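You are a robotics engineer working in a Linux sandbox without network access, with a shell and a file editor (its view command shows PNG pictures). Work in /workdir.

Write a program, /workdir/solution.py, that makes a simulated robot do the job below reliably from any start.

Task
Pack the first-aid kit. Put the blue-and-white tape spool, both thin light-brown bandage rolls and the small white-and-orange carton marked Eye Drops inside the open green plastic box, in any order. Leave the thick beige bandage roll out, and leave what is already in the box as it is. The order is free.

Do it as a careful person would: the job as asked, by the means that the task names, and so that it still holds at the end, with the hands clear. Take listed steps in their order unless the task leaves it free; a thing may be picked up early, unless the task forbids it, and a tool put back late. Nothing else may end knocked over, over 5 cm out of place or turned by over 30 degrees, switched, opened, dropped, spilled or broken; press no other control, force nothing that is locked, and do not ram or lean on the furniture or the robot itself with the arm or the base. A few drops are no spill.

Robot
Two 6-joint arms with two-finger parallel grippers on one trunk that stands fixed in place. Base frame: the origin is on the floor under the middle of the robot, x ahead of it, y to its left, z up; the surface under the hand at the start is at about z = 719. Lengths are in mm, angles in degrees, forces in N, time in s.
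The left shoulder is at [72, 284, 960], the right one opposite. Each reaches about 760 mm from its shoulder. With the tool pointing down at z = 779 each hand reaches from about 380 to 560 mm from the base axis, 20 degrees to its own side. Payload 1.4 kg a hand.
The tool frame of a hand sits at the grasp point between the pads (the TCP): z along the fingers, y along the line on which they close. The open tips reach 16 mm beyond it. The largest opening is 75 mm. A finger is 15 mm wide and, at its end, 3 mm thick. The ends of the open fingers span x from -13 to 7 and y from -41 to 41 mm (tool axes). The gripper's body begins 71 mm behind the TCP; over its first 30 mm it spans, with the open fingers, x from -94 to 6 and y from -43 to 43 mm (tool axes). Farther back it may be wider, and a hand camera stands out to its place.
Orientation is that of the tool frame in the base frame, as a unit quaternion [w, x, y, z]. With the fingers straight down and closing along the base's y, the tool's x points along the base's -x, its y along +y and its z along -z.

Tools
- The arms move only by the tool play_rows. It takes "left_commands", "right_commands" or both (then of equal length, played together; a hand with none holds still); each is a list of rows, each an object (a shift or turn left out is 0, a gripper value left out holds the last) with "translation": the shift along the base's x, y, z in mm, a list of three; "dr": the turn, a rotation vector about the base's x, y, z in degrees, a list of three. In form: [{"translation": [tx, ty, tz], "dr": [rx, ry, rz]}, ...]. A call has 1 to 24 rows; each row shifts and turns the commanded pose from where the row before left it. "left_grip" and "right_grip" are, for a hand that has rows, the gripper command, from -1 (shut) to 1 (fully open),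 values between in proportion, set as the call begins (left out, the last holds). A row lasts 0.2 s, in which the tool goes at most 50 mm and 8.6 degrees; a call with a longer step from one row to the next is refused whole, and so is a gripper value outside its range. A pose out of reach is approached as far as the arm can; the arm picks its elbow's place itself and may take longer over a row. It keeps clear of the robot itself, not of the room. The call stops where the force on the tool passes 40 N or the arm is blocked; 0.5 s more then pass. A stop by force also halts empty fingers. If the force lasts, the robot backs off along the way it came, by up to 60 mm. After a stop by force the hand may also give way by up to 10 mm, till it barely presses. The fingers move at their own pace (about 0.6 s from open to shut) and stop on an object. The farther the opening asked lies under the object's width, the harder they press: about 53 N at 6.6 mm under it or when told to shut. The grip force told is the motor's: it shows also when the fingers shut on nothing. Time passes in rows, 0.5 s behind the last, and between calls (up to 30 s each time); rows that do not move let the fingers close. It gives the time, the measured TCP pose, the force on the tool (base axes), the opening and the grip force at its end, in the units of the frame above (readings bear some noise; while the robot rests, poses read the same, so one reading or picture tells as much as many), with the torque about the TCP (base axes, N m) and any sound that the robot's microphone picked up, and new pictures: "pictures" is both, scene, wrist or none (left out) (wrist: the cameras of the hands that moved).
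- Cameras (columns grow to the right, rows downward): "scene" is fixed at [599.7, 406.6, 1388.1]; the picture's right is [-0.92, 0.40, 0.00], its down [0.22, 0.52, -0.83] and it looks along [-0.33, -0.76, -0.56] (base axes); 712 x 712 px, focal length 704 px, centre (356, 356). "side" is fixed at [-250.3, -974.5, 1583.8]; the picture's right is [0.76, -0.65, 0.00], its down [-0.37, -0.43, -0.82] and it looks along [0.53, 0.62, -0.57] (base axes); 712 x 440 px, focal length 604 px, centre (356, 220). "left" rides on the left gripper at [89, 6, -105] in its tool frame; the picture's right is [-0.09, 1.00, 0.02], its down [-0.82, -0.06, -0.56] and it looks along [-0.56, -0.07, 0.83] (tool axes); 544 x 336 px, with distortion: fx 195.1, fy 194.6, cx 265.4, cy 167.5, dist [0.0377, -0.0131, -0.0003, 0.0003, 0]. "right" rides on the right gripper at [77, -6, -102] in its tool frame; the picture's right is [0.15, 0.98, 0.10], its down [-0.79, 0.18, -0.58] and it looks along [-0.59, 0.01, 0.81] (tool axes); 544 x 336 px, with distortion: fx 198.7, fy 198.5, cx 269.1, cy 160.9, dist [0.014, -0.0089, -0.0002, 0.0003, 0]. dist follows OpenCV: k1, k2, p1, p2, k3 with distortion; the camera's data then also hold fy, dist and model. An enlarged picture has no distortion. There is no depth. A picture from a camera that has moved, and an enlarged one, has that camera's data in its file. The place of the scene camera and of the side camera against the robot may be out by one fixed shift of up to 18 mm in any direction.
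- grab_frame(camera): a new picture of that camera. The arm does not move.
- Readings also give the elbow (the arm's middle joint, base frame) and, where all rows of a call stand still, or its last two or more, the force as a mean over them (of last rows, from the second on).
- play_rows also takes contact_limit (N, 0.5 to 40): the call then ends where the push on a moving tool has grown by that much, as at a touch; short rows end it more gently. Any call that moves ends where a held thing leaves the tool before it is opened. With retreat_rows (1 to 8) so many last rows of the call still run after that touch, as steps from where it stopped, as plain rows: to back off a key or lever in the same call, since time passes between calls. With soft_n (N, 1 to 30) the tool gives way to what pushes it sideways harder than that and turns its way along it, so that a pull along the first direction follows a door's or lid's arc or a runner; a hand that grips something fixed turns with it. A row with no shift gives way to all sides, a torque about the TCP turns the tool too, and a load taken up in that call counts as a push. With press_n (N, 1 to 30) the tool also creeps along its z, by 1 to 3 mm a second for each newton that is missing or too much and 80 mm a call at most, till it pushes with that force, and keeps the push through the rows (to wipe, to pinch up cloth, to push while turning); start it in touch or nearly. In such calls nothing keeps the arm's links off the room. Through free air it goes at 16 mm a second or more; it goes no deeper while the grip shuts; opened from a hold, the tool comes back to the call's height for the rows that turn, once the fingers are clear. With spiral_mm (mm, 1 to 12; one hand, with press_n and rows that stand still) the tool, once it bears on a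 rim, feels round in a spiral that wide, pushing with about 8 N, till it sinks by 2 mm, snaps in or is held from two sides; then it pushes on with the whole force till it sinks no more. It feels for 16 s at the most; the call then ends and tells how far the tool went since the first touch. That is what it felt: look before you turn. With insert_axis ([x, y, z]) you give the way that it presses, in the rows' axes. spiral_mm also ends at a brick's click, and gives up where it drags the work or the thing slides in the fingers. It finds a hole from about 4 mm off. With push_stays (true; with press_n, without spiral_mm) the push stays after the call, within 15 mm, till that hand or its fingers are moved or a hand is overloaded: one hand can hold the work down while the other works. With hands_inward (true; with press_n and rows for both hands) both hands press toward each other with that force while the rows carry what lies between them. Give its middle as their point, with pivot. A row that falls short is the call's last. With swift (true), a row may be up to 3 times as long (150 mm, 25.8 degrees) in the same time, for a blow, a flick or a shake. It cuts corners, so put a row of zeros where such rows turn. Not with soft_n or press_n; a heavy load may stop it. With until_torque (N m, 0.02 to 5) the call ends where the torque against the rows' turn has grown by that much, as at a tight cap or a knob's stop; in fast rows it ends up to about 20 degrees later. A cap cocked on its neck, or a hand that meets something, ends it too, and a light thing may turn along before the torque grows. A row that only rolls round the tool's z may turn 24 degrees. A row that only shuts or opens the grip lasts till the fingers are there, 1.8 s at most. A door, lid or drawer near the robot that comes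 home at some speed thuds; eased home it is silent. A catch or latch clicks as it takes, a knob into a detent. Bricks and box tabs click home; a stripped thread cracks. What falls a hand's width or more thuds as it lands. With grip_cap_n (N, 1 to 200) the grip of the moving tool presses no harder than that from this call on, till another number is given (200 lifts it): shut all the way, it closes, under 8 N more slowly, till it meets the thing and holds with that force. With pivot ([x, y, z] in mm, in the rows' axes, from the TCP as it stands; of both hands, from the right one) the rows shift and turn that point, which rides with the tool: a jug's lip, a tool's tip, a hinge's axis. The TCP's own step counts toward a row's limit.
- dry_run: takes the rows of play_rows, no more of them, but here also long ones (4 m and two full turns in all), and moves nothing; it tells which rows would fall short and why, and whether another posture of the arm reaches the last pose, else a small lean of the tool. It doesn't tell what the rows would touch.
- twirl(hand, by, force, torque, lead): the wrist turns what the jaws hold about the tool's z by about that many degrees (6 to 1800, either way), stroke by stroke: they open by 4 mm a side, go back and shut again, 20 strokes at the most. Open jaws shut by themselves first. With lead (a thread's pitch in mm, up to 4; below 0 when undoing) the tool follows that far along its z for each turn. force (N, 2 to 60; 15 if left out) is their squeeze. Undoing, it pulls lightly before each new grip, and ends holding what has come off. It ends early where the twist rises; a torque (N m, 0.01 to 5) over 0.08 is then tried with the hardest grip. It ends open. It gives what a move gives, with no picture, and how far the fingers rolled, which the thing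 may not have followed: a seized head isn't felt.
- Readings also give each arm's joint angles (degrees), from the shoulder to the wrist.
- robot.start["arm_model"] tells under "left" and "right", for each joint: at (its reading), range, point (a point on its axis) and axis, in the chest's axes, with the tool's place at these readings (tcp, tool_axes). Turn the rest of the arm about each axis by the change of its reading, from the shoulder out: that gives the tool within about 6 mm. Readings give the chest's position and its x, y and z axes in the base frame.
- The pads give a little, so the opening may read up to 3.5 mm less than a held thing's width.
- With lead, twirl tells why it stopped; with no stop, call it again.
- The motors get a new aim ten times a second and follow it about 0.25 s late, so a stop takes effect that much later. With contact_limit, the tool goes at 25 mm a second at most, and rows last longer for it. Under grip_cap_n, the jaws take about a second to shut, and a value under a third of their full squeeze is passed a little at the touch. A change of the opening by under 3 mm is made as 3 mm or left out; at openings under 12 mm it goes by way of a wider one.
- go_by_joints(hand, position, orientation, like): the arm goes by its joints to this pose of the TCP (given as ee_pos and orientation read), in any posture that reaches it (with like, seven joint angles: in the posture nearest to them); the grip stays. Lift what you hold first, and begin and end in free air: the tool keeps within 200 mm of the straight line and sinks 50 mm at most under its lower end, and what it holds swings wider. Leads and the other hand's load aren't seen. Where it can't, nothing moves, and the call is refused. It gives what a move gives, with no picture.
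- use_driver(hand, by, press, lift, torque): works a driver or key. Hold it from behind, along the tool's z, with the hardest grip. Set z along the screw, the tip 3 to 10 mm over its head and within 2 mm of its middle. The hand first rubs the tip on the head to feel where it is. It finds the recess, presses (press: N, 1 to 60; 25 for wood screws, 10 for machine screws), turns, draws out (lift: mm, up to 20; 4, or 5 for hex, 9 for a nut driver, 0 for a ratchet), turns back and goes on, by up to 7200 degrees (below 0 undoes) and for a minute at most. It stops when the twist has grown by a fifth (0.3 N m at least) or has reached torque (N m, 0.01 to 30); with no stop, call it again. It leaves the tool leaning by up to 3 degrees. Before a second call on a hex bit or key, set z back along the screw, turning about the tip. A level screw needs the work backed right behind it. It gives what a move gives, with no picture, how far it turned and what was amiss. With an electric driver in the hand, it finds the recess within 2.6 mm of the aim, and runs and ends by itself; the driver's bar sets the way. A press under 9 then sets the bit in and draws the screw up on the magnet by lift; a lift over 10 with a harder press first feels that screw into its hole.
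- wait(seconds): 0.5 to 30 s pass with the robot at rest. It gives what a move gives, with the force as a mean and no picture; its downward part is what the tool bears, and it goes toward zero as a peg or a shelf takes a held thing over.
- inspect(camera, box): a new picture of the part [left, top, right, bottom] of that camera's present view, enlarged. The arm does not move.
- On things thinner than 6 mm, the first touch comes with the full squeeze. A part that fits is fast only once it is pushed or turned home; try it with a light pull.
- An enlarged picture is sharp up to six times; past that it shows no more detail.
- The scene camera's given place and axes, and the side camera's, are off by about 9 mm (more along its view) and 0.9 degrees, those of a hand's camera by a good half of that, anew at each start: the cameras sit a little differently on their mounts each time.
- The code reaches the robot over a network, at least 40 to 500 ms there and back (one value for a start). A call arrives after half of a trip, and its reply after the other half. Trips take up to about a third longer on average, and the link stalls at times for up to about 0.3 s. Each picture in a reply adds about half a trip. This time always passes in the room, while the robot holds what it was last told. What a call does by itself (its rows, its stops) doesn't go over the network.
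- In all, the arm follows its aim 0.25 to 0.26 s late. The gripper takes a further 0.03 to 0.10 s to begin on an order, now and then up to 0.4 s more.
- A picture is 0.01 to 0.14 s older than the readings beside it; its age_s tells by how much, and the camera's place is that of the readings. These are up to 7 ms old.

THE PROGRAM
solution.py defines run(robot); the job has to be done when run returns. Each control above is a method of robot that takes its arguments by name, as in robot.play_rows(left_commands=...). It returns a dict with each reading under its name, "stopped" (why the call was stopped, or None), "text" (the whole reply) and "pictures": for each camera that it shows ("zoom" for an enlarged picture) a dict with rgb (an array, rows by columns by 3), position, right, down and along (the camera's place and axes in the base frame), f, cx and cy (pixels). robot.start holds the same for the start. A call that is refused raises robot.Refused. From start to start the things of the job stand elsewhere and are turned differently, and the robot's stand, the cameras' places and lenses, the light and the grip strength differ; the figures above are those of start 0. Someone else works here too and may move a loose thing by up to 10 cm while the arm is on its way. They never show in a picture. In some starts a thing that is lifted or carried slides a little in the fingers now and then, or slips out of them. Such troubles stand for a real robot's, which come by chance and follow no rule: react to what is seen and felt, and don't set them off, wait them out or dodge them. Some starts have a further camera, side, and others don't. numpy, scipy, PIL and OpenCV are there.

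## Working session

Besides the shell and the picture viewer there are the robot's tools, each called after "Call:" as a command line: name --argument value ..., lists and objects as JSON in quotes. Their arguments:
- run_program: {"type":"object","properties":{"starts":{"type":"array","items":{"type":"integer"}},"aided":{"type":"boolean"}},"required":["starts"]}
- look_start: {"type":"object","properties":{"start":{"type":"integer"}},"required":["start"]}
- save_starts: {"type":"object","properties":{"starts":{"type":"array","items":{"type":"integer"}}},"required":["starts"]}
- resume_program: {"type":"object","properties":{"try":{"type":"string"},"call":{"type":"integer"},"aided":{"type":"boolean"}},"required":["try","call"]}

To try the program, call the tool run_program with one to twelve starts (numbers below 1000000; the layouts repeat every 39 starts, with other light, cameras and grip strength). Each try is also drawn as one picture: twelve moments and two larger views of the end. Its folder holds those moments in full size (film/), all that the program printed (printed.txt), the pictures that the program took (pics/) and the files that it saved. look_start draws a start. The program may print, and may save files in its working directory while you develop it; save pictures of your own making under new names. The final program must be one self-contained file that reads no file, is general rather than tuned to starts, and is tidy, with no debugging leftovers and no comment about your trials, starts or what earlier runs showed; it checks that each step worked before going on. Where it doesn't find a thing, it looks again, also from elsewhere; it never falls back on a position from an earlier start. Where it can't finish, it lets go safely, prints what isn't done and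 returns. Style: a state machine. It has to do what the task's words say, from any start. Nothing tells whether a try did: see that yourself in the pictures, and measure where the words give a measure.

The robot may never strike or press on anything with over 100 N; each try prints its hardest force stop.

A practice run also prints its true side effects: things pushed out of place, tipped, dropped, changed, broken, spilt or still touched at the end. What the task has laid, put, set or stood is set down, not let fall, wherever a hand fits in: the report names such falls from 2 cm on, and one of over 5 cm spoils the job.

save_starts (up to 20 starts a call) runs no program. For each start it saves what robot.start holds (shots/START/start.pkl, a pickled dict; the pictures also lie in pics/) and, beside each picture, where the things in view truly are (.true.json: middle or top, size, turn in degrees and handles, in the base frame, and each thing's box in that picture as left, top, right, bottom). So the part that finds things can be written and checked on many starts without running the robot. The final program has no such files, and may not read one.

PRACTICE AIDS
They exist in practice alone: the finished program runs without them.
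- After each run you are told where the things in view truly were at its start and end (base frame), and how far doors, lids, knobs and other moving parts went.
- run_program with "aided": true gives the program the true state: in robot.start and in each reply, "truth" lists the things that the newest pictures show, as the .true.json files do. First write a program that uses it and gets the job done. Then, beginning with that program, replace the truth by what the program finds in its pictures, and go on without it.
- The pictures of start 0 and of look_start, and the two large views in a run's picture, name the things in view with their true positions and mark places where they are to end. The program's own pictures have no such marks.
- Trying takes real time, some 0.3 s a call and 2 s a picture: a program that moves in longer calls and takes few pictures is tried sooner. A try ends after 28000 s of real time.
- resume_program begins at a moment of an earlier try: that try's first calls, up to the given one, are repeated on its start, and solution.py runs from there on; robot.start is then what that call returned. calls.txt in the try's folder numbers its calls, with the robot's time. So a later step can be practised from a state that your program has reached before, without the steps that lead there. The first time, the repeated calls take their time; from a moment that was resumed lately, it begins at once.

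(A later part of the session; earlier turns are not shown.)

```bash
cd /workdir; cat src/c_things.py src/d_arm.py
```

```text
# ---------------------------------------------------------------- the things and their looks

def brown(view):
    """How much each pixel is of this colour, from 0 to 1, in a view balanced on the table; likewise below."""
    return (ramp(view.yellow, 0.005, 0.08) * ramp(view.yellow, 0.4, 0.3)
            * ramp(np.abs(view.red - 0.04), 0.13, 0.07) * ramp(view.light, -1.8, -1.3))


def white(view):
    return (ramp(view.yellow, 0, -0.05) * ramp(view.yellow, -0.3, -0.2)
            * ramp(np.abs(view.red + 0.02), 0.12, 0.06) * ramp(view.light, -1.2, -0.8))


def orange(view):
    return ramp(view.red, 0.06, 0.22) * ramp(view.yellow, -0.1, 0.03) * ramp(view.light, -1.2, -0.7)


def navy(view):
    return ramp(view.yellow, -0.3, -0.6) * ramp(view.red / np.minimum(view.yellow, -0.3), 0.9, 0.7)


def green(view):
    return ramp(view.yellow - view.red, 0.08, 0.9) * ramp(view.red, 0, -0.1) * ramp(view.yellow, -0.6, -0.3)


@dataclass(eq=False)
class Stance:
    """One way in which a thing can lie, in level axes through its middle."""
    size: np.ndarray
    marked: np.ndarray      # the convex part whose outline stands out in pictures
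    period: int             # the turn on the table after which it looks the same
    axis: str = ""          # the axis that it is round about, if any

    @cached_property
    def turned(self):
        """The same stance of a block, in axes that are turned by a quarter."""
        other = Stance(self.size[[1, 0, 2]], self.marked[:, [1, 0, 2]], self.period)
        other.turned = self
        return other

    def body(self):
        half = self.size / 2
        if self.axis == "z":
            return cylinder(half[0], -half[2], half[2])
        if self.axis == "x":
            return cylinder(half[2], -half[0], half[0])[:, ::-1]
        return CUBE * half


@dataclass(eq=False)
class Kind:
    name: str
    count: int
    squeeze: float
    colours: dict           # colour -> the least share of the marked part that has it
    contrast: object        # view -> image that drops at the outline
    stances: tuple
    shading: tuple = ()     # gains with which brightness marks the outline from close by


@dataclass(eq=False)
class Thing:
    kind: Kind
    stance: Stance
    pose: Pose
    score: float = 0.0

    def ways(self):
        """The thing, described once for each direction (its y) in which it can be gripped."""
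        if self.stance.axis:
            return [self]
        return [self, Thing(self.kind, self.stance.turned, Pose(self.pose.p, self.pose.R @ turn("Z", 90)), self.score)]


CUBE = combinations([-1, 1], [-1, 1], [-1, 1])
FLANGE = cylinder(19.7, 11.5, 13)
ROLL = Kind("bandage roll", 2, 12, {brown: 0.7}, lambda view: 1.3 * brown(view),
            (Stance(np.array([79, 28, 28.0]), cylinder(14, -39.5, 39.5)[:, ::-1], 180, "x"),), (2, -2))
CARTON = Kind("eye-drop carton", 1, 7, {white: 0.4, orange: 0.06}, lambda view: view.colour * np.float32([5, -14, 3]),
              (Stance(np.array([56, 31, 30.0]), CUBE * [27.8, 15.2, 15], 180),
               Stance(np.array([31, 30, 56.0]), CUBE * [15.2, 15, 27.8], 90)))
SPOOL = Kind("tape spool", 1, 12, {navy: 0.5}, lambda view: 1.3 * navy(view),
             (Stance(np.array([39, 39, 26.0]), FLANGE, 1, "z"),
              Stance(np.array([26, 39, 39.0]), FLANGE[:, ::-1], 360, "x")))
KINDS = (ROLL, CARTON, SPOOL)

BOX_HALF = np.array([72.5, 118.5])
BOX_HEIGHT = 74.0
BOX_CORNER = 32.0
LIP = np.r_[rounded_rectangle(*BOX_HALF - 0.5, BOX_CORNER, BOX_HEIGHT),
            rounded_rectangle(*BOX_HALF, BOX_CORNER, BOX_HEIGHT - 5)]
WAIST = rounded_rectangle(*BOX_HALF - 7, BOX_CORNER - 7, 50)

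LIKELY = 0.33       # score from which a find is worth a closer look
SURE = 0.55         # score from which a find is trusted
BOX_SURE = 0.4      # share of the box's lip that must fit the picture


def beyond_wall(points):
    """How far points (box axes) lie outside the box's tapering wall; below zero inside it."""
    return (block_distance(points[..., :2], BOX_HALF - BOX_CORNER) - BOX_CORNER
            + np.interp(points[..., 2], [0, BOX_HEIGHT], [11, 5]))


def coloured_spots(view, colours, centre, radius, size):
    """The places round the centre, at its height, where patches of this size have all the colours; best first."""
    plane = patch(radius, radius, 3) + centre
    flats = [view.sample(image * view.free, plane) / share for image, share in colours]
    amount = np.prod([np.tanh(ndimage.gaussian_filter(flat, size / 12, mode="constant")) for flat in flats], 0)
    peaks = (amount == ndimage.maximum_filter(amount, size // 3)) & (amount > 0.15)
    return plane[peaks][np.argsort(-amount[peaks])]


def best_match(view, image, marked, period, spot, reach):
    """The pose near the spot at which the image drops all along the marked part's outline, and how well it does."""
    shifts = patch(reach, reach, 4).reshape(-1, 1, 3)
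    best, pose = -np.inf, None
    for yaw in np.arange(0, period, np.degrees(7 / length(marked[:, :2]).max())):
        trial = Pose(spot, turn("Z", yaw))
        facing, sight = trial.R @ marked.mean(0), view.camera.p - spot
        if length(facing) > 1 and facing @ sight < 0.3 * length(facing) * length(sight):
            continue
        points, normals = view.outline(trial.carry(marked), 32)
        inner, outer = points - 3 * normals + shifts, points + 3 * normals + shifts
        drop = np.atleast_3d(view.sample(image, inner) - view.sample(image, outer)).max(-1)
        score = np.where(view.shows(inner) & view.shows(outer), np.clip(drop, -0.5, 1), 0.3).mean(1)
        if score.max() > best:
            best, pose = score.max(), trial.shifted(shifts[score.argmax(), 0])
    return pose, best


def colour_match(view, colours, body):
    """From 0 to 1: the body is filled with these colours, and they don't simply go on all round it."""
    inside = view.silhouette(body) & (view.free > 0)
    points, normals = view.outline(body)
    ring = points + normals * np.array([4, 6, 8])[:, None, None]
    shown = view.shows(ring)
    if not inside.any() or shown.mean() < 0.5:
        return 0.0
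    within = np.array([image[inside].mean() for image, _ in colours])
    around = np.array([view.sample(image, ring)[shown].mean() for image, _ in colours])
    shares = np.minimum(within / [share for _, share in colours], 1)
    return shares.prod() * min(within.sum() / 0.65, 1) * (1 - 0.5 * ramp((around / (within + 1e-3)).min(), 0.3, 0.7))


def enclosure(view, image, body):
    """From 0 to 1: how well the image drops along the body's outline on the whole, and along its weakest quarter."""
    points, normals = view.outline(body)
    inner, outer = (points + normals * np.array(steps)[:, None, None] for steps in ([-3, -5], [3, 5]))
    drop = np.atleast_3d(view.sample(image, inner) - view.sample(image, outer)).max(-1).mean(0)
    drop = np.where(view.shows(np.r_[inner, outer]).all(0), ramp(drop, 0.1, 0.7), 0.6)
    return drop.mean(), ndimage.uniform_filter1d(drop, len(drop) // 4, mode="wrap").min()


def find_things(view, kind, centre, radius, height_slack):
    """All that looks like this kind within the radius of a point on the table, the best first."""
    colours = [(colour(view), share) for colour, share in kind.colours.items()]
    image = kind.contrast(view)
    soft = cv2.GaussianBlur(image, (0, 0), 0.8)
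    things = []
    for spot in [centre, *coloured_spots(view, colours, centre + 20 * UP, radius, 50)[:6 + radius // 12]]:
        for stance in kind.stances:
            spot = np.r_[spot[:2], centre[2] + stance.size[2] / 2]
            pose, match = best_match(view, soft, stance.marked, stance.period, spot, max(24, 0.46 * stance.size[0]))
            if match < 0.3:
                continue
            pose, support = fit(view, image, lambda at: view.outline(at.carry(stance.marked)), pose,
                                [20, 20, height_slack, 1, 1, 15], (7, 5, 4, 4))
            marked = pose.carry(stance.marked)
            score = np.mean([match, support, *enclosure(view, soft, marked)]) * colour_match(view, colours, marked)
            things.append(Thing(kind, stance, pose, score if stance is kind.stances[0] else 0.85 * score))
            things[-1].dbg = (match, support, *enclosure(view, soft, marked), colour_match(view, colours, pose.carry(stance.marked)))  #DBG
    things.sort(key=lambda thing: -thing.score)
    return [thing for k, thing in enumerate(things) if all(length(thing.pose.p - o.pose.p) > 24 for o in things[:k])]


def refine(view, thing):
    """The thing's pose, fitted to a close picture in which it must show nearly where expected, and how well it fits."""
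    image = np.dstack([thing.kind.contrast(view)] + [view.light * gain for gain in thing.kind.shading])
    return fit(view, image, lambda at: view.outline(at.carry(thing.stance.marked)), thing.pose,
               [1.5, 3, 1.5, 1, 1, 2], (7, 5, 3, 3))


def fit_box(view, box, slack, reaches=(24, 14, 8, 4, 4), **options):
    return fit(view, 5 * green(view), lambda at: view.outline(at.carry(LIP), 160), box, slack, reaches, **options)


def refit_box(view, box):
    """The box's pose in a close picture that may show only a part of it, and how well that part fits."""
    fits = [fit_box(view, box.shifted(shift), [12, 12, 5, 1.5, 1.5, 1.5], (14, 8, 4, 4), prior=box, least_shown=0.3)
            for shift in patch(16, 16, 16).reshape(-1, 3)]
    return max(fits, key=lambda found: found[1])


def find_box(view, centre, radius, slack):
    """The box's pose (on the table under its middle, y along it and away from the robot) and how well it fits."""
    image = green(view)
    best, box = 0.0, None
    for spot in coloured_spots(view, [(image, 0.5)], centre + BOX_HEIGHT / 2 * UP, radius, 180)[:2]:
        pose, _ = best_match(view, 4 * image, LIP, 180, np.r_[spot[:2], centre[2]], 130)
        pose, support = fit_box(view, pose, slack)
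        wall = view.outline(pose.carry(WAIST))[0][None]     # the flat lid has the same outline, but no wall under it
        shown = view.shows(wall)
        if support > best and (view.sample(image, wall)[shown] > 0.1).sum() > 0.4 * shown.sum():
            best, box = support, pose if pose.R[:2, 1] @ pose.p[:2] > 0 else Pose(pose.p, pose.R @ turn("Z", 180))
    return box, best


def balance_on_table(view, box):
    """Ready a view for finding loose things: hide the box, and reckon the colours from the table near it."""
    view.hide(box.carry(LIP))
    if not view.balance(box.carry(patch(170, 150, 12) + [0, -BOX_HALF[1] - 200, 0])):
        view.balance(box.carry(np.concatenate([patch(80, 170, 12) + [x, 0, 0] for x in (-290, 290)])))
    return view


def loose_things(view, box, kind, centre, radius, height_slack):
    """All that may well be a thing of this kind on the table outside the box."""
    finds = find_things(view, kind, np.r_[centre[:2], box.p[2]], radius, height_slack)
    return [thing for thing in finds if thing.score > LIKELY and beyond_wall(box.local(thing.pose.p)) > 5]
# ---------------------------------------------------------------- the arms

FULL_OPENING = 75.0
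PAD = np.array([-2.0, 0, 7])                # the middle between the gripping pads, in tool axes
TIP = np.array([0.0, 0, 16])
WRIST = np.array([-44.0, 0, -166.4])
UPPER_ARM, FOREARM, WRIST_LINK, SHOULDER_OFFSET = 264.0, 252.3, 74.0, 20.0
LONGEST_STRETCH = UPPER_ARM + FOREARM - 1.5
SWING, PITCH, YAW, TWIST, STRETCH, SLOPE = range(6)
FINGER_FRONT = 7.0
FINGER = np.array([[16, -6, 3], [-12, -30, 7], [-36, -56, 16], [-53, -97, 24], [-85, -97, 24.0]])  # z, back, thickness


def finger_outline(opening):
    """Points along the fingers' edges as the hand camera sees them, and the edges' directions, in tool axes."""
    corners = np.array([[7, 20.9, -48], [7, 6.5, -14], [7, 1, 15], [7, 0.2, 16], [-6, 0.8, 16], [-7, 0, 15],
                        [-28.4, 0.5, -12], [-47.5, 1.5, -36]]) + [0, opening / 2, 0]
    edges = np.array([(start + (end - start) * (k + 0.5) / count, end - start)
                      for start, end, count in zip(corners, corners[1:], (10, 10, 0, 2, 0, 10, 6))
                      for k in range(count)])
    return np.r_[edges[:, 0], edges[:, 0] * [1, -1, 1]], np.r_[-edges[:, 1], edges[:, 1] * [1, -1, 1]]


def hand_pieces(opening, margin=1.5):
    """Convex pieces, in tool axes, that cover what the hand camera sees of the hand."""
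    pieces = [combinations([-100, 10], [-48, 48], [-50, -90])]
    for side in (1, -1):
        for sections in zip(FINGER, FINGER[1:]):
            pieces.append(np.concatenate([
                combinations([back - margin, FINGER_FRONT + margin],
                             side * (opening / 2 + np.array([-margin, thickness + margin])), [z + margin])
                for z, back, thickness in sections]))
    return pieces


class Arm:
    """One arm with its gripper and camera. Poses are the tool's true ones, as far as the cameras have shown them."""

    def __init__(self, robot, side):
        self.robot, self.side = robot, side
        self.outward = 1 if side == "left" else -1
        self.base = np.array([60.0, 300 * self.outward, 960])
        self.lean = np.zeros(3)             # how the tool is turned against its reading, in the arm's plane's axes
        self.take(robot.start)
        self.aim = self.home = self.read
        self.slack = 0.0                    # how far the tool trails its aim when it sinks freely
        self.shut = False                   # whether the fingers are told to squeeze
        view = View(robot.start["pictures"][side])
        self.mount = self.read.inverse() @ view.camera
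        self.eye = self.calibrate(view)
        self.sight = self.mounted(view, ORIGIN)
        self.sight.free = ndimage.minimum_filter(view.free, 15, mode="constant")

    # ---- sensing

    def take(self, reply):
        self.read = Pose(np.array(reply[self.side + "_ee_pos"], float),
                         Rotation.from_quat(np.roll(reply[self.side + "_orientation"], -1)).as_matrix())
        self.opening = reply[self.side + "_opening"]

    def leaned(self, pose, sign):
        return Pose(pose.p, from_rotvec(turn("Z", heading(pose.p - self.base)) @ (sign * self.lean)) @ pose.R)

    @property
    def pose(self):
        return self.leaned(self.read, 1)

    @property
    def trail(self):
        return self.read.p[2] - self.aim.p[2]

    def calibrate(self, view):
        """The camera's true pose in tool axes, measured on the fingers that it sees."""
        points, tangents = finger_outline(self.opening)
        view.camera = self.mount
        normals = view.across(points, tangents)
        tool, support = fit(view, -4 * view.light, lambda at: (at.carry(points), normals), ORIGIN,
                            [8, 8, 8, 0.01, 0.01, 0.01], (14, 8, 4, 2, 2))
        return tool.inverse() @ self.mount if support > 0.5 else self.mount

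    def align(self, seen, read, axes):
        """Correct the lean so that a thing seen from this read pose has its known axes; tell its pose then."""
        relative = self.leaned(read, 1).inverse() @ seen
        self.lean += turn("Z", -heading(read.p - self.base)) @ to_rotvec(axes @ seen.R.T)
        return (self.leaned(read, 1) @ relative).level()

    def mounted(self, view, tool):
        view.camera = tool @ self.eye
        for piece in hand_pieces(self.opening):
            view.hide(tool.carry(piece))
        return view

    def look(self):
        view = View(self.robot.grab_frame(camera=self.side)["pictures"][self.side])
        self.read = view.camera @ self.mount.inverse()
        self.read.R = Rotation.from_matrix(self.read.R).as_matrix()
        return self.mounted(view, self.pose)

    # ---- shape and reach

    def spheres(self, opening):
        """Middles (tool axes) and radii of spheres that stand for the fingers, the hand and its camera."""
        rows = []
        for z in np.linspace(FINGER[0, 0], FINGER[-1, 0], 12):
            back, thickness = (np.interp(-z, -FINGER[:, 0], FINGER[:, k]) for k in (1, 2))
            wide = max(opening / 2 + thickness, 43 if z < -60 else 0)
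            rows += [(x, y, z, 0) for x in np.linspace(back, FINGER_FRONT, 2 + int(-back / 35)) for y in (-wide, wide)]
        camera = self.eye.carry(np.array([0, 0, -14.0]))
        rows += [(FINGER_FRONT, y, z, 0) for y in (-22, 0, 22) for z in (-62, -85)]
        rows += [(*point, 7) for point in np.linspace([-16, 0, camera[2]], camera, 9)[:-1]]
        rows += [(WRIST[0], 0, z, 29) for z in (-100, -140, -180)] + [(*camera, 18)]
        return np.array(rows)[:, :3], np.array(rows)[:, 3]

    def posture(self, pose):
        """The arm's swing, the tool's pitch, yaw and twist, and the stretch and slope from shoulder to wrist."""
        pose = self.leaned(pose, -1)
        wrist = pose.p + pose.R @ WRIST - self.base
        swing = heading(wrist)
        axes = turn("Z", -swing) @ pose.R
        pitch = np.arctan2(axes[..., 0, 2], axes[..., 2, 2]) % (2 * np.pi)
        yaw = -np.arcsin(np.clip(axes[..., 1, 2], -1, 1))
        twist = np.arctan2(axes[..., 1, 0], axes[..., 1, 1])
        out = length(wrist[..., :2]) - SHOULDER_OFFSET - WRIST_LINK * np.sin(pitch)
        rise = wrist[..., 2] - WRIST_LINK * np.cos(pitch)
        slope = np.degrees(np.arctan2(out, rise))
        return np.stack([swing, *np.degrees([pitch, yaw, twist]), np.hypot(out, rise), slope], -1)

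    def pose_at(self, posture, lift=0.0):
        """The tool's pose in a posture, swung up round the shoulder by the lift."""
        rise = posture[STRETCH] * np.cos(np.radians(posture[SLOPE])) + lift
        out = SHOULDER_OFFSET + np.sqrt(max(posture[STRETCH] ** 2 - rise ** 2, 0))
        wrist = turn("Z", posture[SWING]) @ ([out, 0, rise] + WRIST_LINK * turn("Y", posture[PITCH])[:, 2])
        axes = turn("ZYXZ", *posture[:STRETCH])
        return self.leaned(Pose(self.base + wrist - axes @ WRIST, axes), 1)

    def strain(self, pose):
        """A cost that grows toward the limits of the arm's reach and joints, and is infinite beyond them."""
        _, pitch, _, twist, stretch, slope = np.moveaxis(self.posture(pose), -1, 0)
        inner = np.arccos(np.clip((stretch ** 2 + FOREARM ** 2 - UPPER_ARM ** 2) / (2 * stretch * FOREARM), -1, 1))
        bend = pitch - slope - np.degrees(inner) - 13.8
        possible = (stretch < LONGEST_STRETCH) & (stretch > 130) & (np.abs(bend) < 85) & (np.abs(twist) < 112)
        cost = 12 * ramp(stretch, 490, LONGEST_STRETCH) ** 3 + 4 * ramp(np.abs(twist), 60, 112) ** 2
        return np.where(possible, cost, np.inf)

    def within_reach(self, pose, stretch):
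        """The pose, drawn toward the shoulder as far as is needed to reach it with this stretch."""
        for _ in range(3):
            posture = self.posture(pose)
            excess = np.maximum(posture[..., STRETCH, None] - stretch, 0)
            pose = pose.shifted(-excess * turn("Z", posture[..., SWING])[..., 0])
        return pose

    # ---- moving

    def play(self, aims, **options):
        """Lead the arm's aim through these poses, one row for each; tell whether the tool has followed."""
        for first in range(0, len(aims), 24):
            path = [self.aim, *aims[first:first + 24]]
            rows = [{"translation": (end.p - start.p).tolist(), "dr": to_rotvec(end.R @ start.R.T).tolist()}
                    for start, end in zip(path, path[1:])]
            try:
                reply = self.robot.play_rows(**{self.side + "_commands": rows}, **options)
            except self.robot.Refused:
                return False
            self.take(reply)
            failed = reply["stopped"] or not self.read.near(path[-1], 50, 9)
            self.aim = self.read if failed or "out of reach" in reply["text"] else path[-1]
            if failed:
                return False
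        return True

    def move(self, goal, step=25.0):
        """Ease the arm from its posture into the goal's, with the tool's height changing evenly."""
        start = self.leaned(self.aim, 1)
        first, last = self.posture(start), self.posture(self.within_reach(goal, LONGEST_STRETCH + 1))
        count = int(max(length(goal.p - start.p) / step, np.abs(last - first)[:STRETCH].sum() / 5.3)) + 3
        aims = []
        for share in np.sin(np.linspace(0, np.pi / 2, count + 1)[1:]) ** 2:
            posture = first + share * (last - first)
            sag = start.p[2] + share * (goal.p[2] - start.p[2]) - self.pose_at(posture).p[2]
            aims.append(self.leaned(self.pose_at(posture, sag), -1))
        return self.play(aims)

    def lack(self, goal):
        """What the posture lacks of the goal's, leaving out the slope, which only sets the height."""
        lack = self.posture(goal) - self.posture(self.pose)
        lack[STRETCH] -= np.clip(lack[STRETCH], -0.8, 0.8)
        lack[SLOPE] = 0
        return lack

    def steer(self, goal, drop, gain=0.8):
        """Make up for friction joint by joint, which keeps the joints from upsetting each other, and sink a little."""
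        return self.move(self.pose_at(self.posture(self.leaned(self.aim, 1)) + gain * self.lack(goal), -drop), step=6)

    def trim(self, goal):
        """Line the tool up with the way that leads down to the goal."""
        for _ in range(4):
            if length(self.pose_at(self.posture(self.pose) + self.lack(goal)).p - self.read.p) < 3:
                break
            if not self.steer(goal, 0):
                return False
        return True

    def hover(self, goal, height):
        """Come down through free air to about this height over the goal."""
        done = self.move(self.pose_at(self.posture(goal), height + 24), 12) and self.trim(goal) and self.steer(goal, 28)
        self.slack = self.trail
        return done

    def lower(self, goal, height, step):
        """Sink in steps to this height over the goal; tell whether the tool got there or something bore it first."""
        while self.read.p[2] > goal.p[2] + height + 1:
            before = self.read.p[2]
            asked = np.clip(0.8 * (before - goal.p[2] - height), 2, step)
            if not self.steer(goal, asked, 0.8 * ramp(self.trail - self.slack, 6, 3)):
                return False
            followed = (before - self.read.p[2]) / asked
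            if self.trail > self.slack + 9 and followed < 0.4:
                return False
            if followed > 0.8:
                self.slack += 0.3 * (self.trail - self.slack)
        return True

    def lift(self, height):
        """Raise the aim by this much, along the way that the tool came down."""
        return self.move(self.pose_at(self.posture(self.leaned(self.aim, 1)), height), step=12)

    def ease_off(self):
        """Take the push off whatever bears the tool."""
        self.lift(max(self.trail - self.slack, 0))

    def open(self, opening):
        if self.shut or abs(self.opening - opening) > 3:
            self.play([self.aim], **{self.side + "_grip": float(np.clip(2 * opening / FULL_OPENING - 1, -1, 1))})
        self.shut = False

    def close(self, squeeze):
        self.play([self.aim] * 6, grip_cap_n=squeeze, **{self.side + "_grip": -1.0})
        self.shut = True
```

```bash
cd /workdir; cat src/e_plan.py
```

```text
# ---------------------------------------------------------------- the inside of the box

CELL = 3.0
INSIDE = np.r_[patch(52, 96, 24).reshape(-1, 3) + 20 * UP, LIP[:28:3]]


class Contents:
    """The height of what lies in the box. A sighting is a view from above and the box's pose in that view."""

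    def __init__(self, sightings):
        self.cells = patch(*BOX_HALF, CELL)
        self.first = self.latest = sightings
        self.ground = self.measure(sightings)
        self.tippy = self.find_tippy(sightings)
        self.laid = np.zeros_like(self.ground)
        self.heights = self.taken = self.distances = None
        self.update(sightings)

    def measure(self, sightings):
        """The heights at which the views agree best, smoothed along rows and columns."""
        levels = np.arange(CELL, BOX_HEIGHT + CELL, CELL)
        bare = [green(view) * ramp(view.yellow, -0.05, 0.05) for view, _ in sightings]
        cost = np.dstack([self.mismatch(sightings, bare, level) + 0.0006 * level for level in levels])
        jump = np.minimum(0.015 * np.abs(levels[:, None] - levels), 0.45)
        total = np.zeros_like(cost)
        for quarter in range(4):
            carried = 0.0
            for row, summed in zip(np.rot90(cost, quarter), np.rot90(total, quarter)):
                summed += row + carried
                carried = ((row + carried)[:, None] + jump).min(-1)
                carried -= carried.min(-1, keepdims=True)
        heights = ndimage.grey_closing(ndimage.grey_opening(ndimage.median_filter(levels[total.argmin(-1)], 3), 3), 4)
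        return np.where(beyond_wall(self.cells) < 0, heights, 0)

    def mismatch(self, sightings, bare, level):
        """How much the views differ at each cell, or show the bare box there, were its top at this height."""
        rows, columns = self.cells.shape[:2]
        plane = lattice(*(span(1.5 * count - 0.5, 1) * CELL / 3 for count in (rows, columns)), [level])[:, :, 0]
        planes = [(view, box.carry(plane)) for view, box in sightings]
        flats = [(view.sample(view.colour, points), view.shows(points)) for view, points in planes]
        cost = sum(0.2 * (view.sample(image, points) > 0.3) * (level > CELL) for (view, points), image in zip(planes, bare))
        for (one, one_shows), (other, other_shows) in zip(flats, flats[1:] + flats[:1]):
            difference = one - other
            difference -= np.median(difference[::4, ::4], (0, 1))
            difference[..., 2] -= cv2.GaussianBlur(difference[..., 2], (0, 0), 4)
            cost += np.where(one_shows & other_shows, np.minimum(1.5 * np.abs(difference).sum(-1), 0.4), 0.2)
        return cost.reshape(rows, 3, columns, 3).mean((1, 3)) / len(flats)

    def find_tippy(self, sightings):
        """How near each cell is to low things at the foot of the long walls, which a load would tip up."""
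        greens = [view.sample(green(view) + 1 - view.free, box.carry(self.cells + 8 * UP)) for view, box in sightings]
        covered = (np.mean(greens, 0) < 0.15) & (beyond_wall(self.cells) < 0)
        low = ndimage.maximum_filter(self.ground, 5) < 18
        return ndimage.gaussian_filter(1.0 * (covered & low & (np.abs(self.cells[..., 0]) > BOX_HALF[0] - 30)), 3)

    def changed(self, sightings, earlier):
        """The cells that look different now, however the views are shifted by a cell."""
        points = self.cells + (ndimage.uniform_filter(self.ground, 7)[..., None] + 18) * UP
        change = 0.0
        for view, box in sightings:
            eye = box.local(view.camera.p)
            old_view, old_box = min(earlier, key=lambda old: length(old[1].local(old[0].camera.p) - eye))
            now = view.sample(cv2.blur(view.colour, (3, 3)), box.carry(points))
            then = old_view.sample(cv2.blur(old_view.colour, (3, 3)), old_box.carry(points))
            now -= np.median(now - then, (0, 1))
            differences = [np.abs(now - np.roll(then, (i, j), (0, 1))) @ [1.5, 1.5, 1] for i in (-1, 0, 1) for j in (-1, 0, 1)]
            shown = view.shows(box.carry(points)) & old_view.shows(old_box.carry(points))
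            change += shown * ndimage.uniform_filter(np.minimum(differences, 0.8), (1, 3, 3)).min(0) / len(sightings)
        return ndimage.binary_opening((change > 0.42) & (beyond_wall(points) < 0), np.ones((5, 5)))

    def record(self, stance, pose):
        """Take note of a thing that was set down in this pose (box axes)."""
        local = pose.level().local(self.cells)[..., :2] / stance.size[:2]
        covered = (length(local) if stance.axis == "z" else np.abs(local).max(-1)) < 0.5
        self.laid[covered] = pose.p[2] + stance.size[2] / 2

    def update(self, sightings):
        """Add what has come into the box; tell the area that has changed since the last update."""
        gain = self.changed(sightings, self.latest).sum() * CELL ** 2
        added = ndimage.binary_erosion(self.changed(sightings, self.first), iterations=2)
        self.latest = sightings
        self.taken = added | (self.laid > 0)
        self.heights = np.maximum(self.ground + 28 * added, self.laid)
        above = np.arange(0, 2 * BOX_HEIGHT, CELL) - self.heights[..., None]
        self.distances = np.where(above > 0, np.minimum(above, ndimage.distance_transform_edt(above > 0, CELL)),
                                  CELL - ndimage.distance_transform_edt(above <= 0, CELL))
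        return gain

    def look_up(self, table, points):
        index = np.moveaxis((points - self.cells[0, 0]) / CELL, -1, 0)
        return ndimage.map_coordinates(table, index[:table.ndim], float, order=1, mode="nearest")

    def rolling_cost(self, places, rest, half):
        """A cost for how far rolls that rest in these places can roll to and fro, and for what they meet on the way."""
        lanes = lattice(span(90, 3), np.linspace(3 - half[0], half[0] - 3, 9), [0])[:, :, 0, [1, 0, 2]]
        points = places.carry(lanes.reshape(-1, 3)).reshape(-1, *lanes.shape)
        barred = (self.look_up(self.heights, points).max(2) > rest[:, None] + half[2]) | (beyond_wall(points) > 0).any(2)
        barred = ndimage.maximum_filter1d(barred, 9, 1)
        middle = len(lanes) // 2
        barred[:, middle] = False
        free = ~barred & (barred.cumsum(1) == barred[:, :middle].sum(1, keepdims=True))
        return 0.5 * np.maximum(3 * free.sum(1), 20) + 80 * (self.look_up(self.tippy, points).max(2) * free).max(1)

    def resting_places(self, stance):
        """Level poses (box axes) in which a thing fits in, and a cost for each: low, flat, roomy spots are best."""
        half = stance.size / 2
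        rolls = stance.axis == "x"
        foot = patch(*half[:2] + 7, CELL).reshape(-1, 3)
        beyond = length(foot) - half[0] if stance.axis == "z" else block_distance(foot[:, :2], half[:2])
        across = np.maximum(np.abs(foot[:, 1]) - 4, 0)
        belly = half[2] - np.sqrt(np.maximum(half[2] ** 2 - across ** 2, 0)) if rolls else 0
        supports = [(foot[:, :2] * signs > half[:2] * [0.3, 0.45]).all(1) & (beyond < 0) for signs in CUBE[::2, :2]]
        x, y, yaw = combinations(span(BOX_HALF[0], 4), span(BOX_HALF[1], 5), np.arange(0, 180, 10)).T
        places = Pose(np.c_[x, y, np.full(len(x), half[2])], turn("Z", yaw))
        room = -beyond_wall(places.carry(stance.body() * [1, 1, 0])).max(1)
        places, room = places[room > 3], room[room > 3]
        feet = places.carry(foot)
        under = self.look_up(self.heights, feet)
        rest = (under - belly)[:, beyond < 1.5].max(1)
        cramped = (under - belly)[:, beyond < 7].max(1) - rest + 3 * np.maximum(8 - room, 0)
        wobble = np.maximum(rest - np.min([under[:, support].mean(1) for support in supports], 0) - 3, 0)
        on_edge = np.maximum(rest - under[:, length(foot) < 16].min(1) - 3, 0)
        stacked = ramp(self.look_up(self.taken, feet[:, beyond < 1.5]).mean(1), 0, 0.25)
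        proud = np.maximum(rest + stance.size[2] + 5 - BOX_HEIGHT, 0)
        tippy = self.look_up(self.tippy, feet[:, (beyond < 0) & (belly < 1)]).max(1) * ramp(rest, 26, 18)
        costs = 1.5 * wobble + 0.7 * on_edge + 0.3 * rest + 0.3 * cramped + 25 * stacked + 3 * proud + 120 * tippy
        if rolls:
            costs += 1.9 * rest + self.rolling_cost(places, rest, half)
        if not self.taken.any():
            costs -= 0.7 * feet[:, beyond < 0, 1].min(1)    # begin at the far end, to leave the free floor in one piece
        return places.shifted(np.outer(rest, UP)), costs - costs.min()


# ---------------------------------------------------------------- choosing poses for the hand

PITCHES = np.arange(-35, 61, 5.0)
CARRY_HEIGHT = BOX_HEIGHT + 72
SCAN_HEIGHT = 300.0
DRAG_LENGTH = 30.0
DRAG_COST = 15.0
TRUNK = Pose(np.array([65.0, 0, 430]), np.eye(3)), np.array([118.0, 450, 432])
CLUTTER_HEIGHT = 48.0


@dataclass
class Hold:
    """A way to take hold of a thing: to grip it, or to drag it."""
    thing: Thing
    tool: Pose                  # in the base frame
    cost: float
    grip: Pose = None           # the tool in the axes of the gripped thing
    drag: np.ndarray = None     # the shift by which the thing is dragged


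def cheapest(costs, surcharge):
    """The index with the least cost plus surcharge(indices), and that sum; the surcharge is reckoned lazily."""
    order = np.argsort(costs)
    best, least = None, np.inf
    for first in range(0, len(order), 1000):
        batch = order[first:first + 1000]
        if costs[batch[0]] >= least:
            break
        total = costs[batch] + surcharge(batch)
        if total.min() < least:
            best, least = batch[total.argmin()], total.min()
    return best, least


def crowding(clearances, wanted, least):
    """A cost for the smallest of each row of clearances: zero from the wanted one up, infinite under the least."""
    clearance = clearances.min(-1)
    return np.where(clearance < least, np.inf, 40 * ramp(clearance, wanted, least) ** 2)


def room_cost(box, points, radii):
    """Keeps the hand off the robot's trunk, and out of the unseen space behind the box."""
    behind = BOX_HALF[1] + 60 - box.local(points)[..., 1]
    return crowding(np.minimum(block_distance(TRUNK[0].local(points), TRUNK[1]), behind) - radii, 30, 5)


def grip_pose(pitch, lean=0.0, height=3.0):
    """The tool in a thing's axes: fingers pitched toward its x, leaning round its x, pads this high over its middle."""
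    axes = turn("XY", lean, 180 - pitch)
    return Pose(np.multiply.outer(height, UP) - axes @ PAD, axes)


def approach_opening(stance):
    return min(stance.size[1] + (16 if stance.axis == "z" else 24), FULL_OPENING)


def table_cost(arm, box, thing, neighbours, tools, opening):
    """Keeps the hand off the table on which the thing lies, and off the box and the thing's neighbours."""
    middles, radii = arm.spheres(opening)
    points = tools.carry(middles)
    local = box.local(points)
    off_box = block_distance(np.maximum(np.stack([beyond_wall(local) + 50, local[..., 2]], -1), 0), [55, BOX_HEIGHT])
    off_table = points[..., 2] - thing.pose.p[2] + thing.stance.size[2] / 2
    cost = (room_cost(box, points, radii) + crowding(off_box - 1.3 * radii, 22, 0)
            + crowding((off_table - radii) / (1 + radii / 4), 4, 0))
    for other in neighbours:
        off_other = block_distance(other.pose.local(points), other.stance.size / 2)
        cost += np.minimum(crowding(off_other - radii, 6, -3), 60)
    return cost


def plan_grasp(arm, box, thing, neighbours, bias, pitch_costs):
    """The best way to grip the thing across its y, if there is one; bias(tools) adds to the costs."""
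    stance = thing.stance
    yaws = np.arange(0, 360, 4 if stance.axis == "z" else 180)
    heights = [3] if stance.axis == "x" else [3, 7, 11]
    yaw, pitch, lean, height = combinations(yaws, np.arange(PITCHES[0], PITCHES[-1], 2.5), span(30, 5), heights).T
    tools = thing.pose.level() @ Pose(np.zeros(3), turn("Z", yaw)) @ grip_pose(pitch, lean, height)
    above = arm.within_reach(tools.shifted(CARRY_HEIGHT * UP), 490)
    costs = (arm.strain(tools) + arm.strain(above) + np.interp(pitch, PITCHES, pitch_costs) + bias(tools)
             + 1.5 * height + lean ** 2 * (0.02 if stance.axis == "x" else 0.06) + 0.6 * stance.size[1])
    opening = approach_opening(stance)
    best, cost = cheapest(costs, lambda batch: table_cost(arm, box, thing, neighbours, tools[batch], opening))
    return None if best is None else Hold(thing, tools[best], cost, grip=grip_pose(pitch[best], 0, height[best]))


def plan_drag(arm, box, thing, neighbours, bias, drag):
    """The best way, if any, to lay the shut fingertips on the far half of a thing's top and drag it by this shift."""
    pitch, yaw, twist = combinations(np.arange(20, 66, 2.5), span(40, 5), [-90, -60, 60, 90]).T
    axes = turn("ZYXZ", heading(thing.pose.p - arm.base), 180 - pitch, yaw, twist)
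    tools = Pose(thing.pose.p - 12 * drag / length(drag) + thing.stance.size[2] / 2 * UP - axes @ TIP, axes)
    costs = DRAG_COST + arm.strain(tools) + 0.2 * pitch + 10 * np.abs(axes[:, 2, 0]) + bias(tools)
    best, cost = cheapest(costs, lambda batch: sum(
        table_cost(arm, box, thing, neighbours, poses[batch], 0) for poses in (tools, tools.shifted(drag))) / 2)
    return None if best is None else Hold(thing, tools[best], cost, drag=drag)


def plan_set_down(arm, box, contents, stance, places, grip, tips):
    """The best tool pose (box axes) for setting down a thing held with this grip and tipped by one of the tips."""
    places, place_costs = places
    rolls = stance.axis == "x"
    yaw, lean, tip = combinations([0, 180], span(20, 10) if rolls else span(6, 6), tips).T
    grips = Pose(np.zeros(3), turn("ZXY", yaw, lean, tip)) @ grip
    grip_costs = 0.05 * tip ** 2 + lean ** 2 * (0.01 if rolls else 0.1)
    place, variant = combinations(np.argsort(place_costs)[:4000], np.arange(len(yaw))).T.astype(int)
    middles, radii = arm.spheres(stance.size[1] + 8)

    def surcharge(batch):
        tools = places[place[batch]] @ grips[variant[batch]]
        cost = arm.strain(box @ tools)
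        able = np.isfinite(cost)
        local = tools[able].carry(middles)
        outside = beyond_wall(local)
        off_wall = block_distance(np.stack([outside - 5, local[..., 2]], -1), [5, BOX_HEIGHT])
        off_contents = np.where(outside > 0, local[..., 2] - CLUTTER_HEIGHT, contents.look_up(contents.distances, local))
        cost[able] += (room_cost(box, local @ box.R.T + box.p, radii) + crowding(off_wall - radii, 13, 1)
                       + crowding(off_contents - radii, 4, -4))
        return cost

    best, cost = cheapest(place_costs[place] + grip_costs[variant], surcharge)
    return None if best is None else places[place[best]] @ grips[variant[best]], cost


def plan_views(arm, box, orbits):
    """Tool poses that all show the box's inside from high up, swung round it by the orbits (sideways and outward)."""
    points = box.carry(INSIDE)
    middle = points.mean(0)
    swing = heading(middle - arm.base)
    swings = [turn("ZXYZ", swing, sideways, outward, -swing) for sideways, outward in orbits]
    swings = [Pose(middle - axes @ middle, axes) for axes in swings]
    back, aside, yaw, lean, pitch = combinations(np.arange(0, 240, 30), span(30, 30), span(105, 15), span(30, 10),
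                                                 np.arange(-30, 36, 5)).T
    axes = turn("ZXY", swing + yaw, lean, 180 - pitch)
    eyes = np.r_[middle[:2], box.p[2] + SCAN_HEIGHT] + np.c_[-back, aside] @ turn("Z", swing).T[:2]
    tools = Pose(eyes - axes @ arm.eye.p, axes)
    costs = (0.003 * length((eyes - middle) @ box.R * [2.5, 1, 0]) ** 2 + 0.05 * np.abs(lean) + 0.05 * np.abs(yaw)
             + np.max([arm.strain(swung @ tools) for swung in swings], 0))
    middles, radii = arm.spheres(FULL_OPENING)

    def surcharge(batch):
        cost = 0.0
        for swung in swings:
            moved = swung @ tools[batch]
            hand = moved.carry(middles)
            cost += (300 * (1 - arm.sight.shows(moved.inverse().carry(points)).mean(1)) + room_cost(box, hand, radii)
                     + crowding(hand[..., 2] - radii - box.p[2] - BOX_HEIGHT, 50, 35))
        return cost / len(swings)

    best, _ = cheapest(costs, surcharge)
    return [] if best is None else [swung @ tools[best] for swung in swings]


def plan_sweep(arm, box):
    """Tool poses, high over the table, from which the hand camera sees all that the arm reaches."""
    swing, radius = np.array([(-35, 240), (10, 240), (50, 240), (45, 400), (15, 400), (-20, 400)]).T
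    swing = -arm.outward * swing
    tools = Pose(arm.base + turn("Z", swing)[..., 0] * radius[:, None], turn("ZY", swing, 180))
    middles, radii = arm.spheres(FULL_OPENING)
    return [tool for tool in tools if box is None or np.isfinite(room_cost(box, tool.carry(middles), radii))]


def plan_parking(arm, box):
    """A folded pose in front of the arm's own shoulder, swung inward if the space behind the box calls for it."""
    swing = arm.outward * np.arange(0, -61, -10)
    tools = Pose(arm.base + turn("Z", swing) @ [200, 0, 30], turn("ZY", swing, 180))
    middles, radii = arm.spheres(FULL_OPENING)
    excess = (box.local(tools.carry(middles))[..., 1] + radii).max(1) - BOX_HALF[1]
    return tools[np.maximum(excess, 0).argmin()]
```

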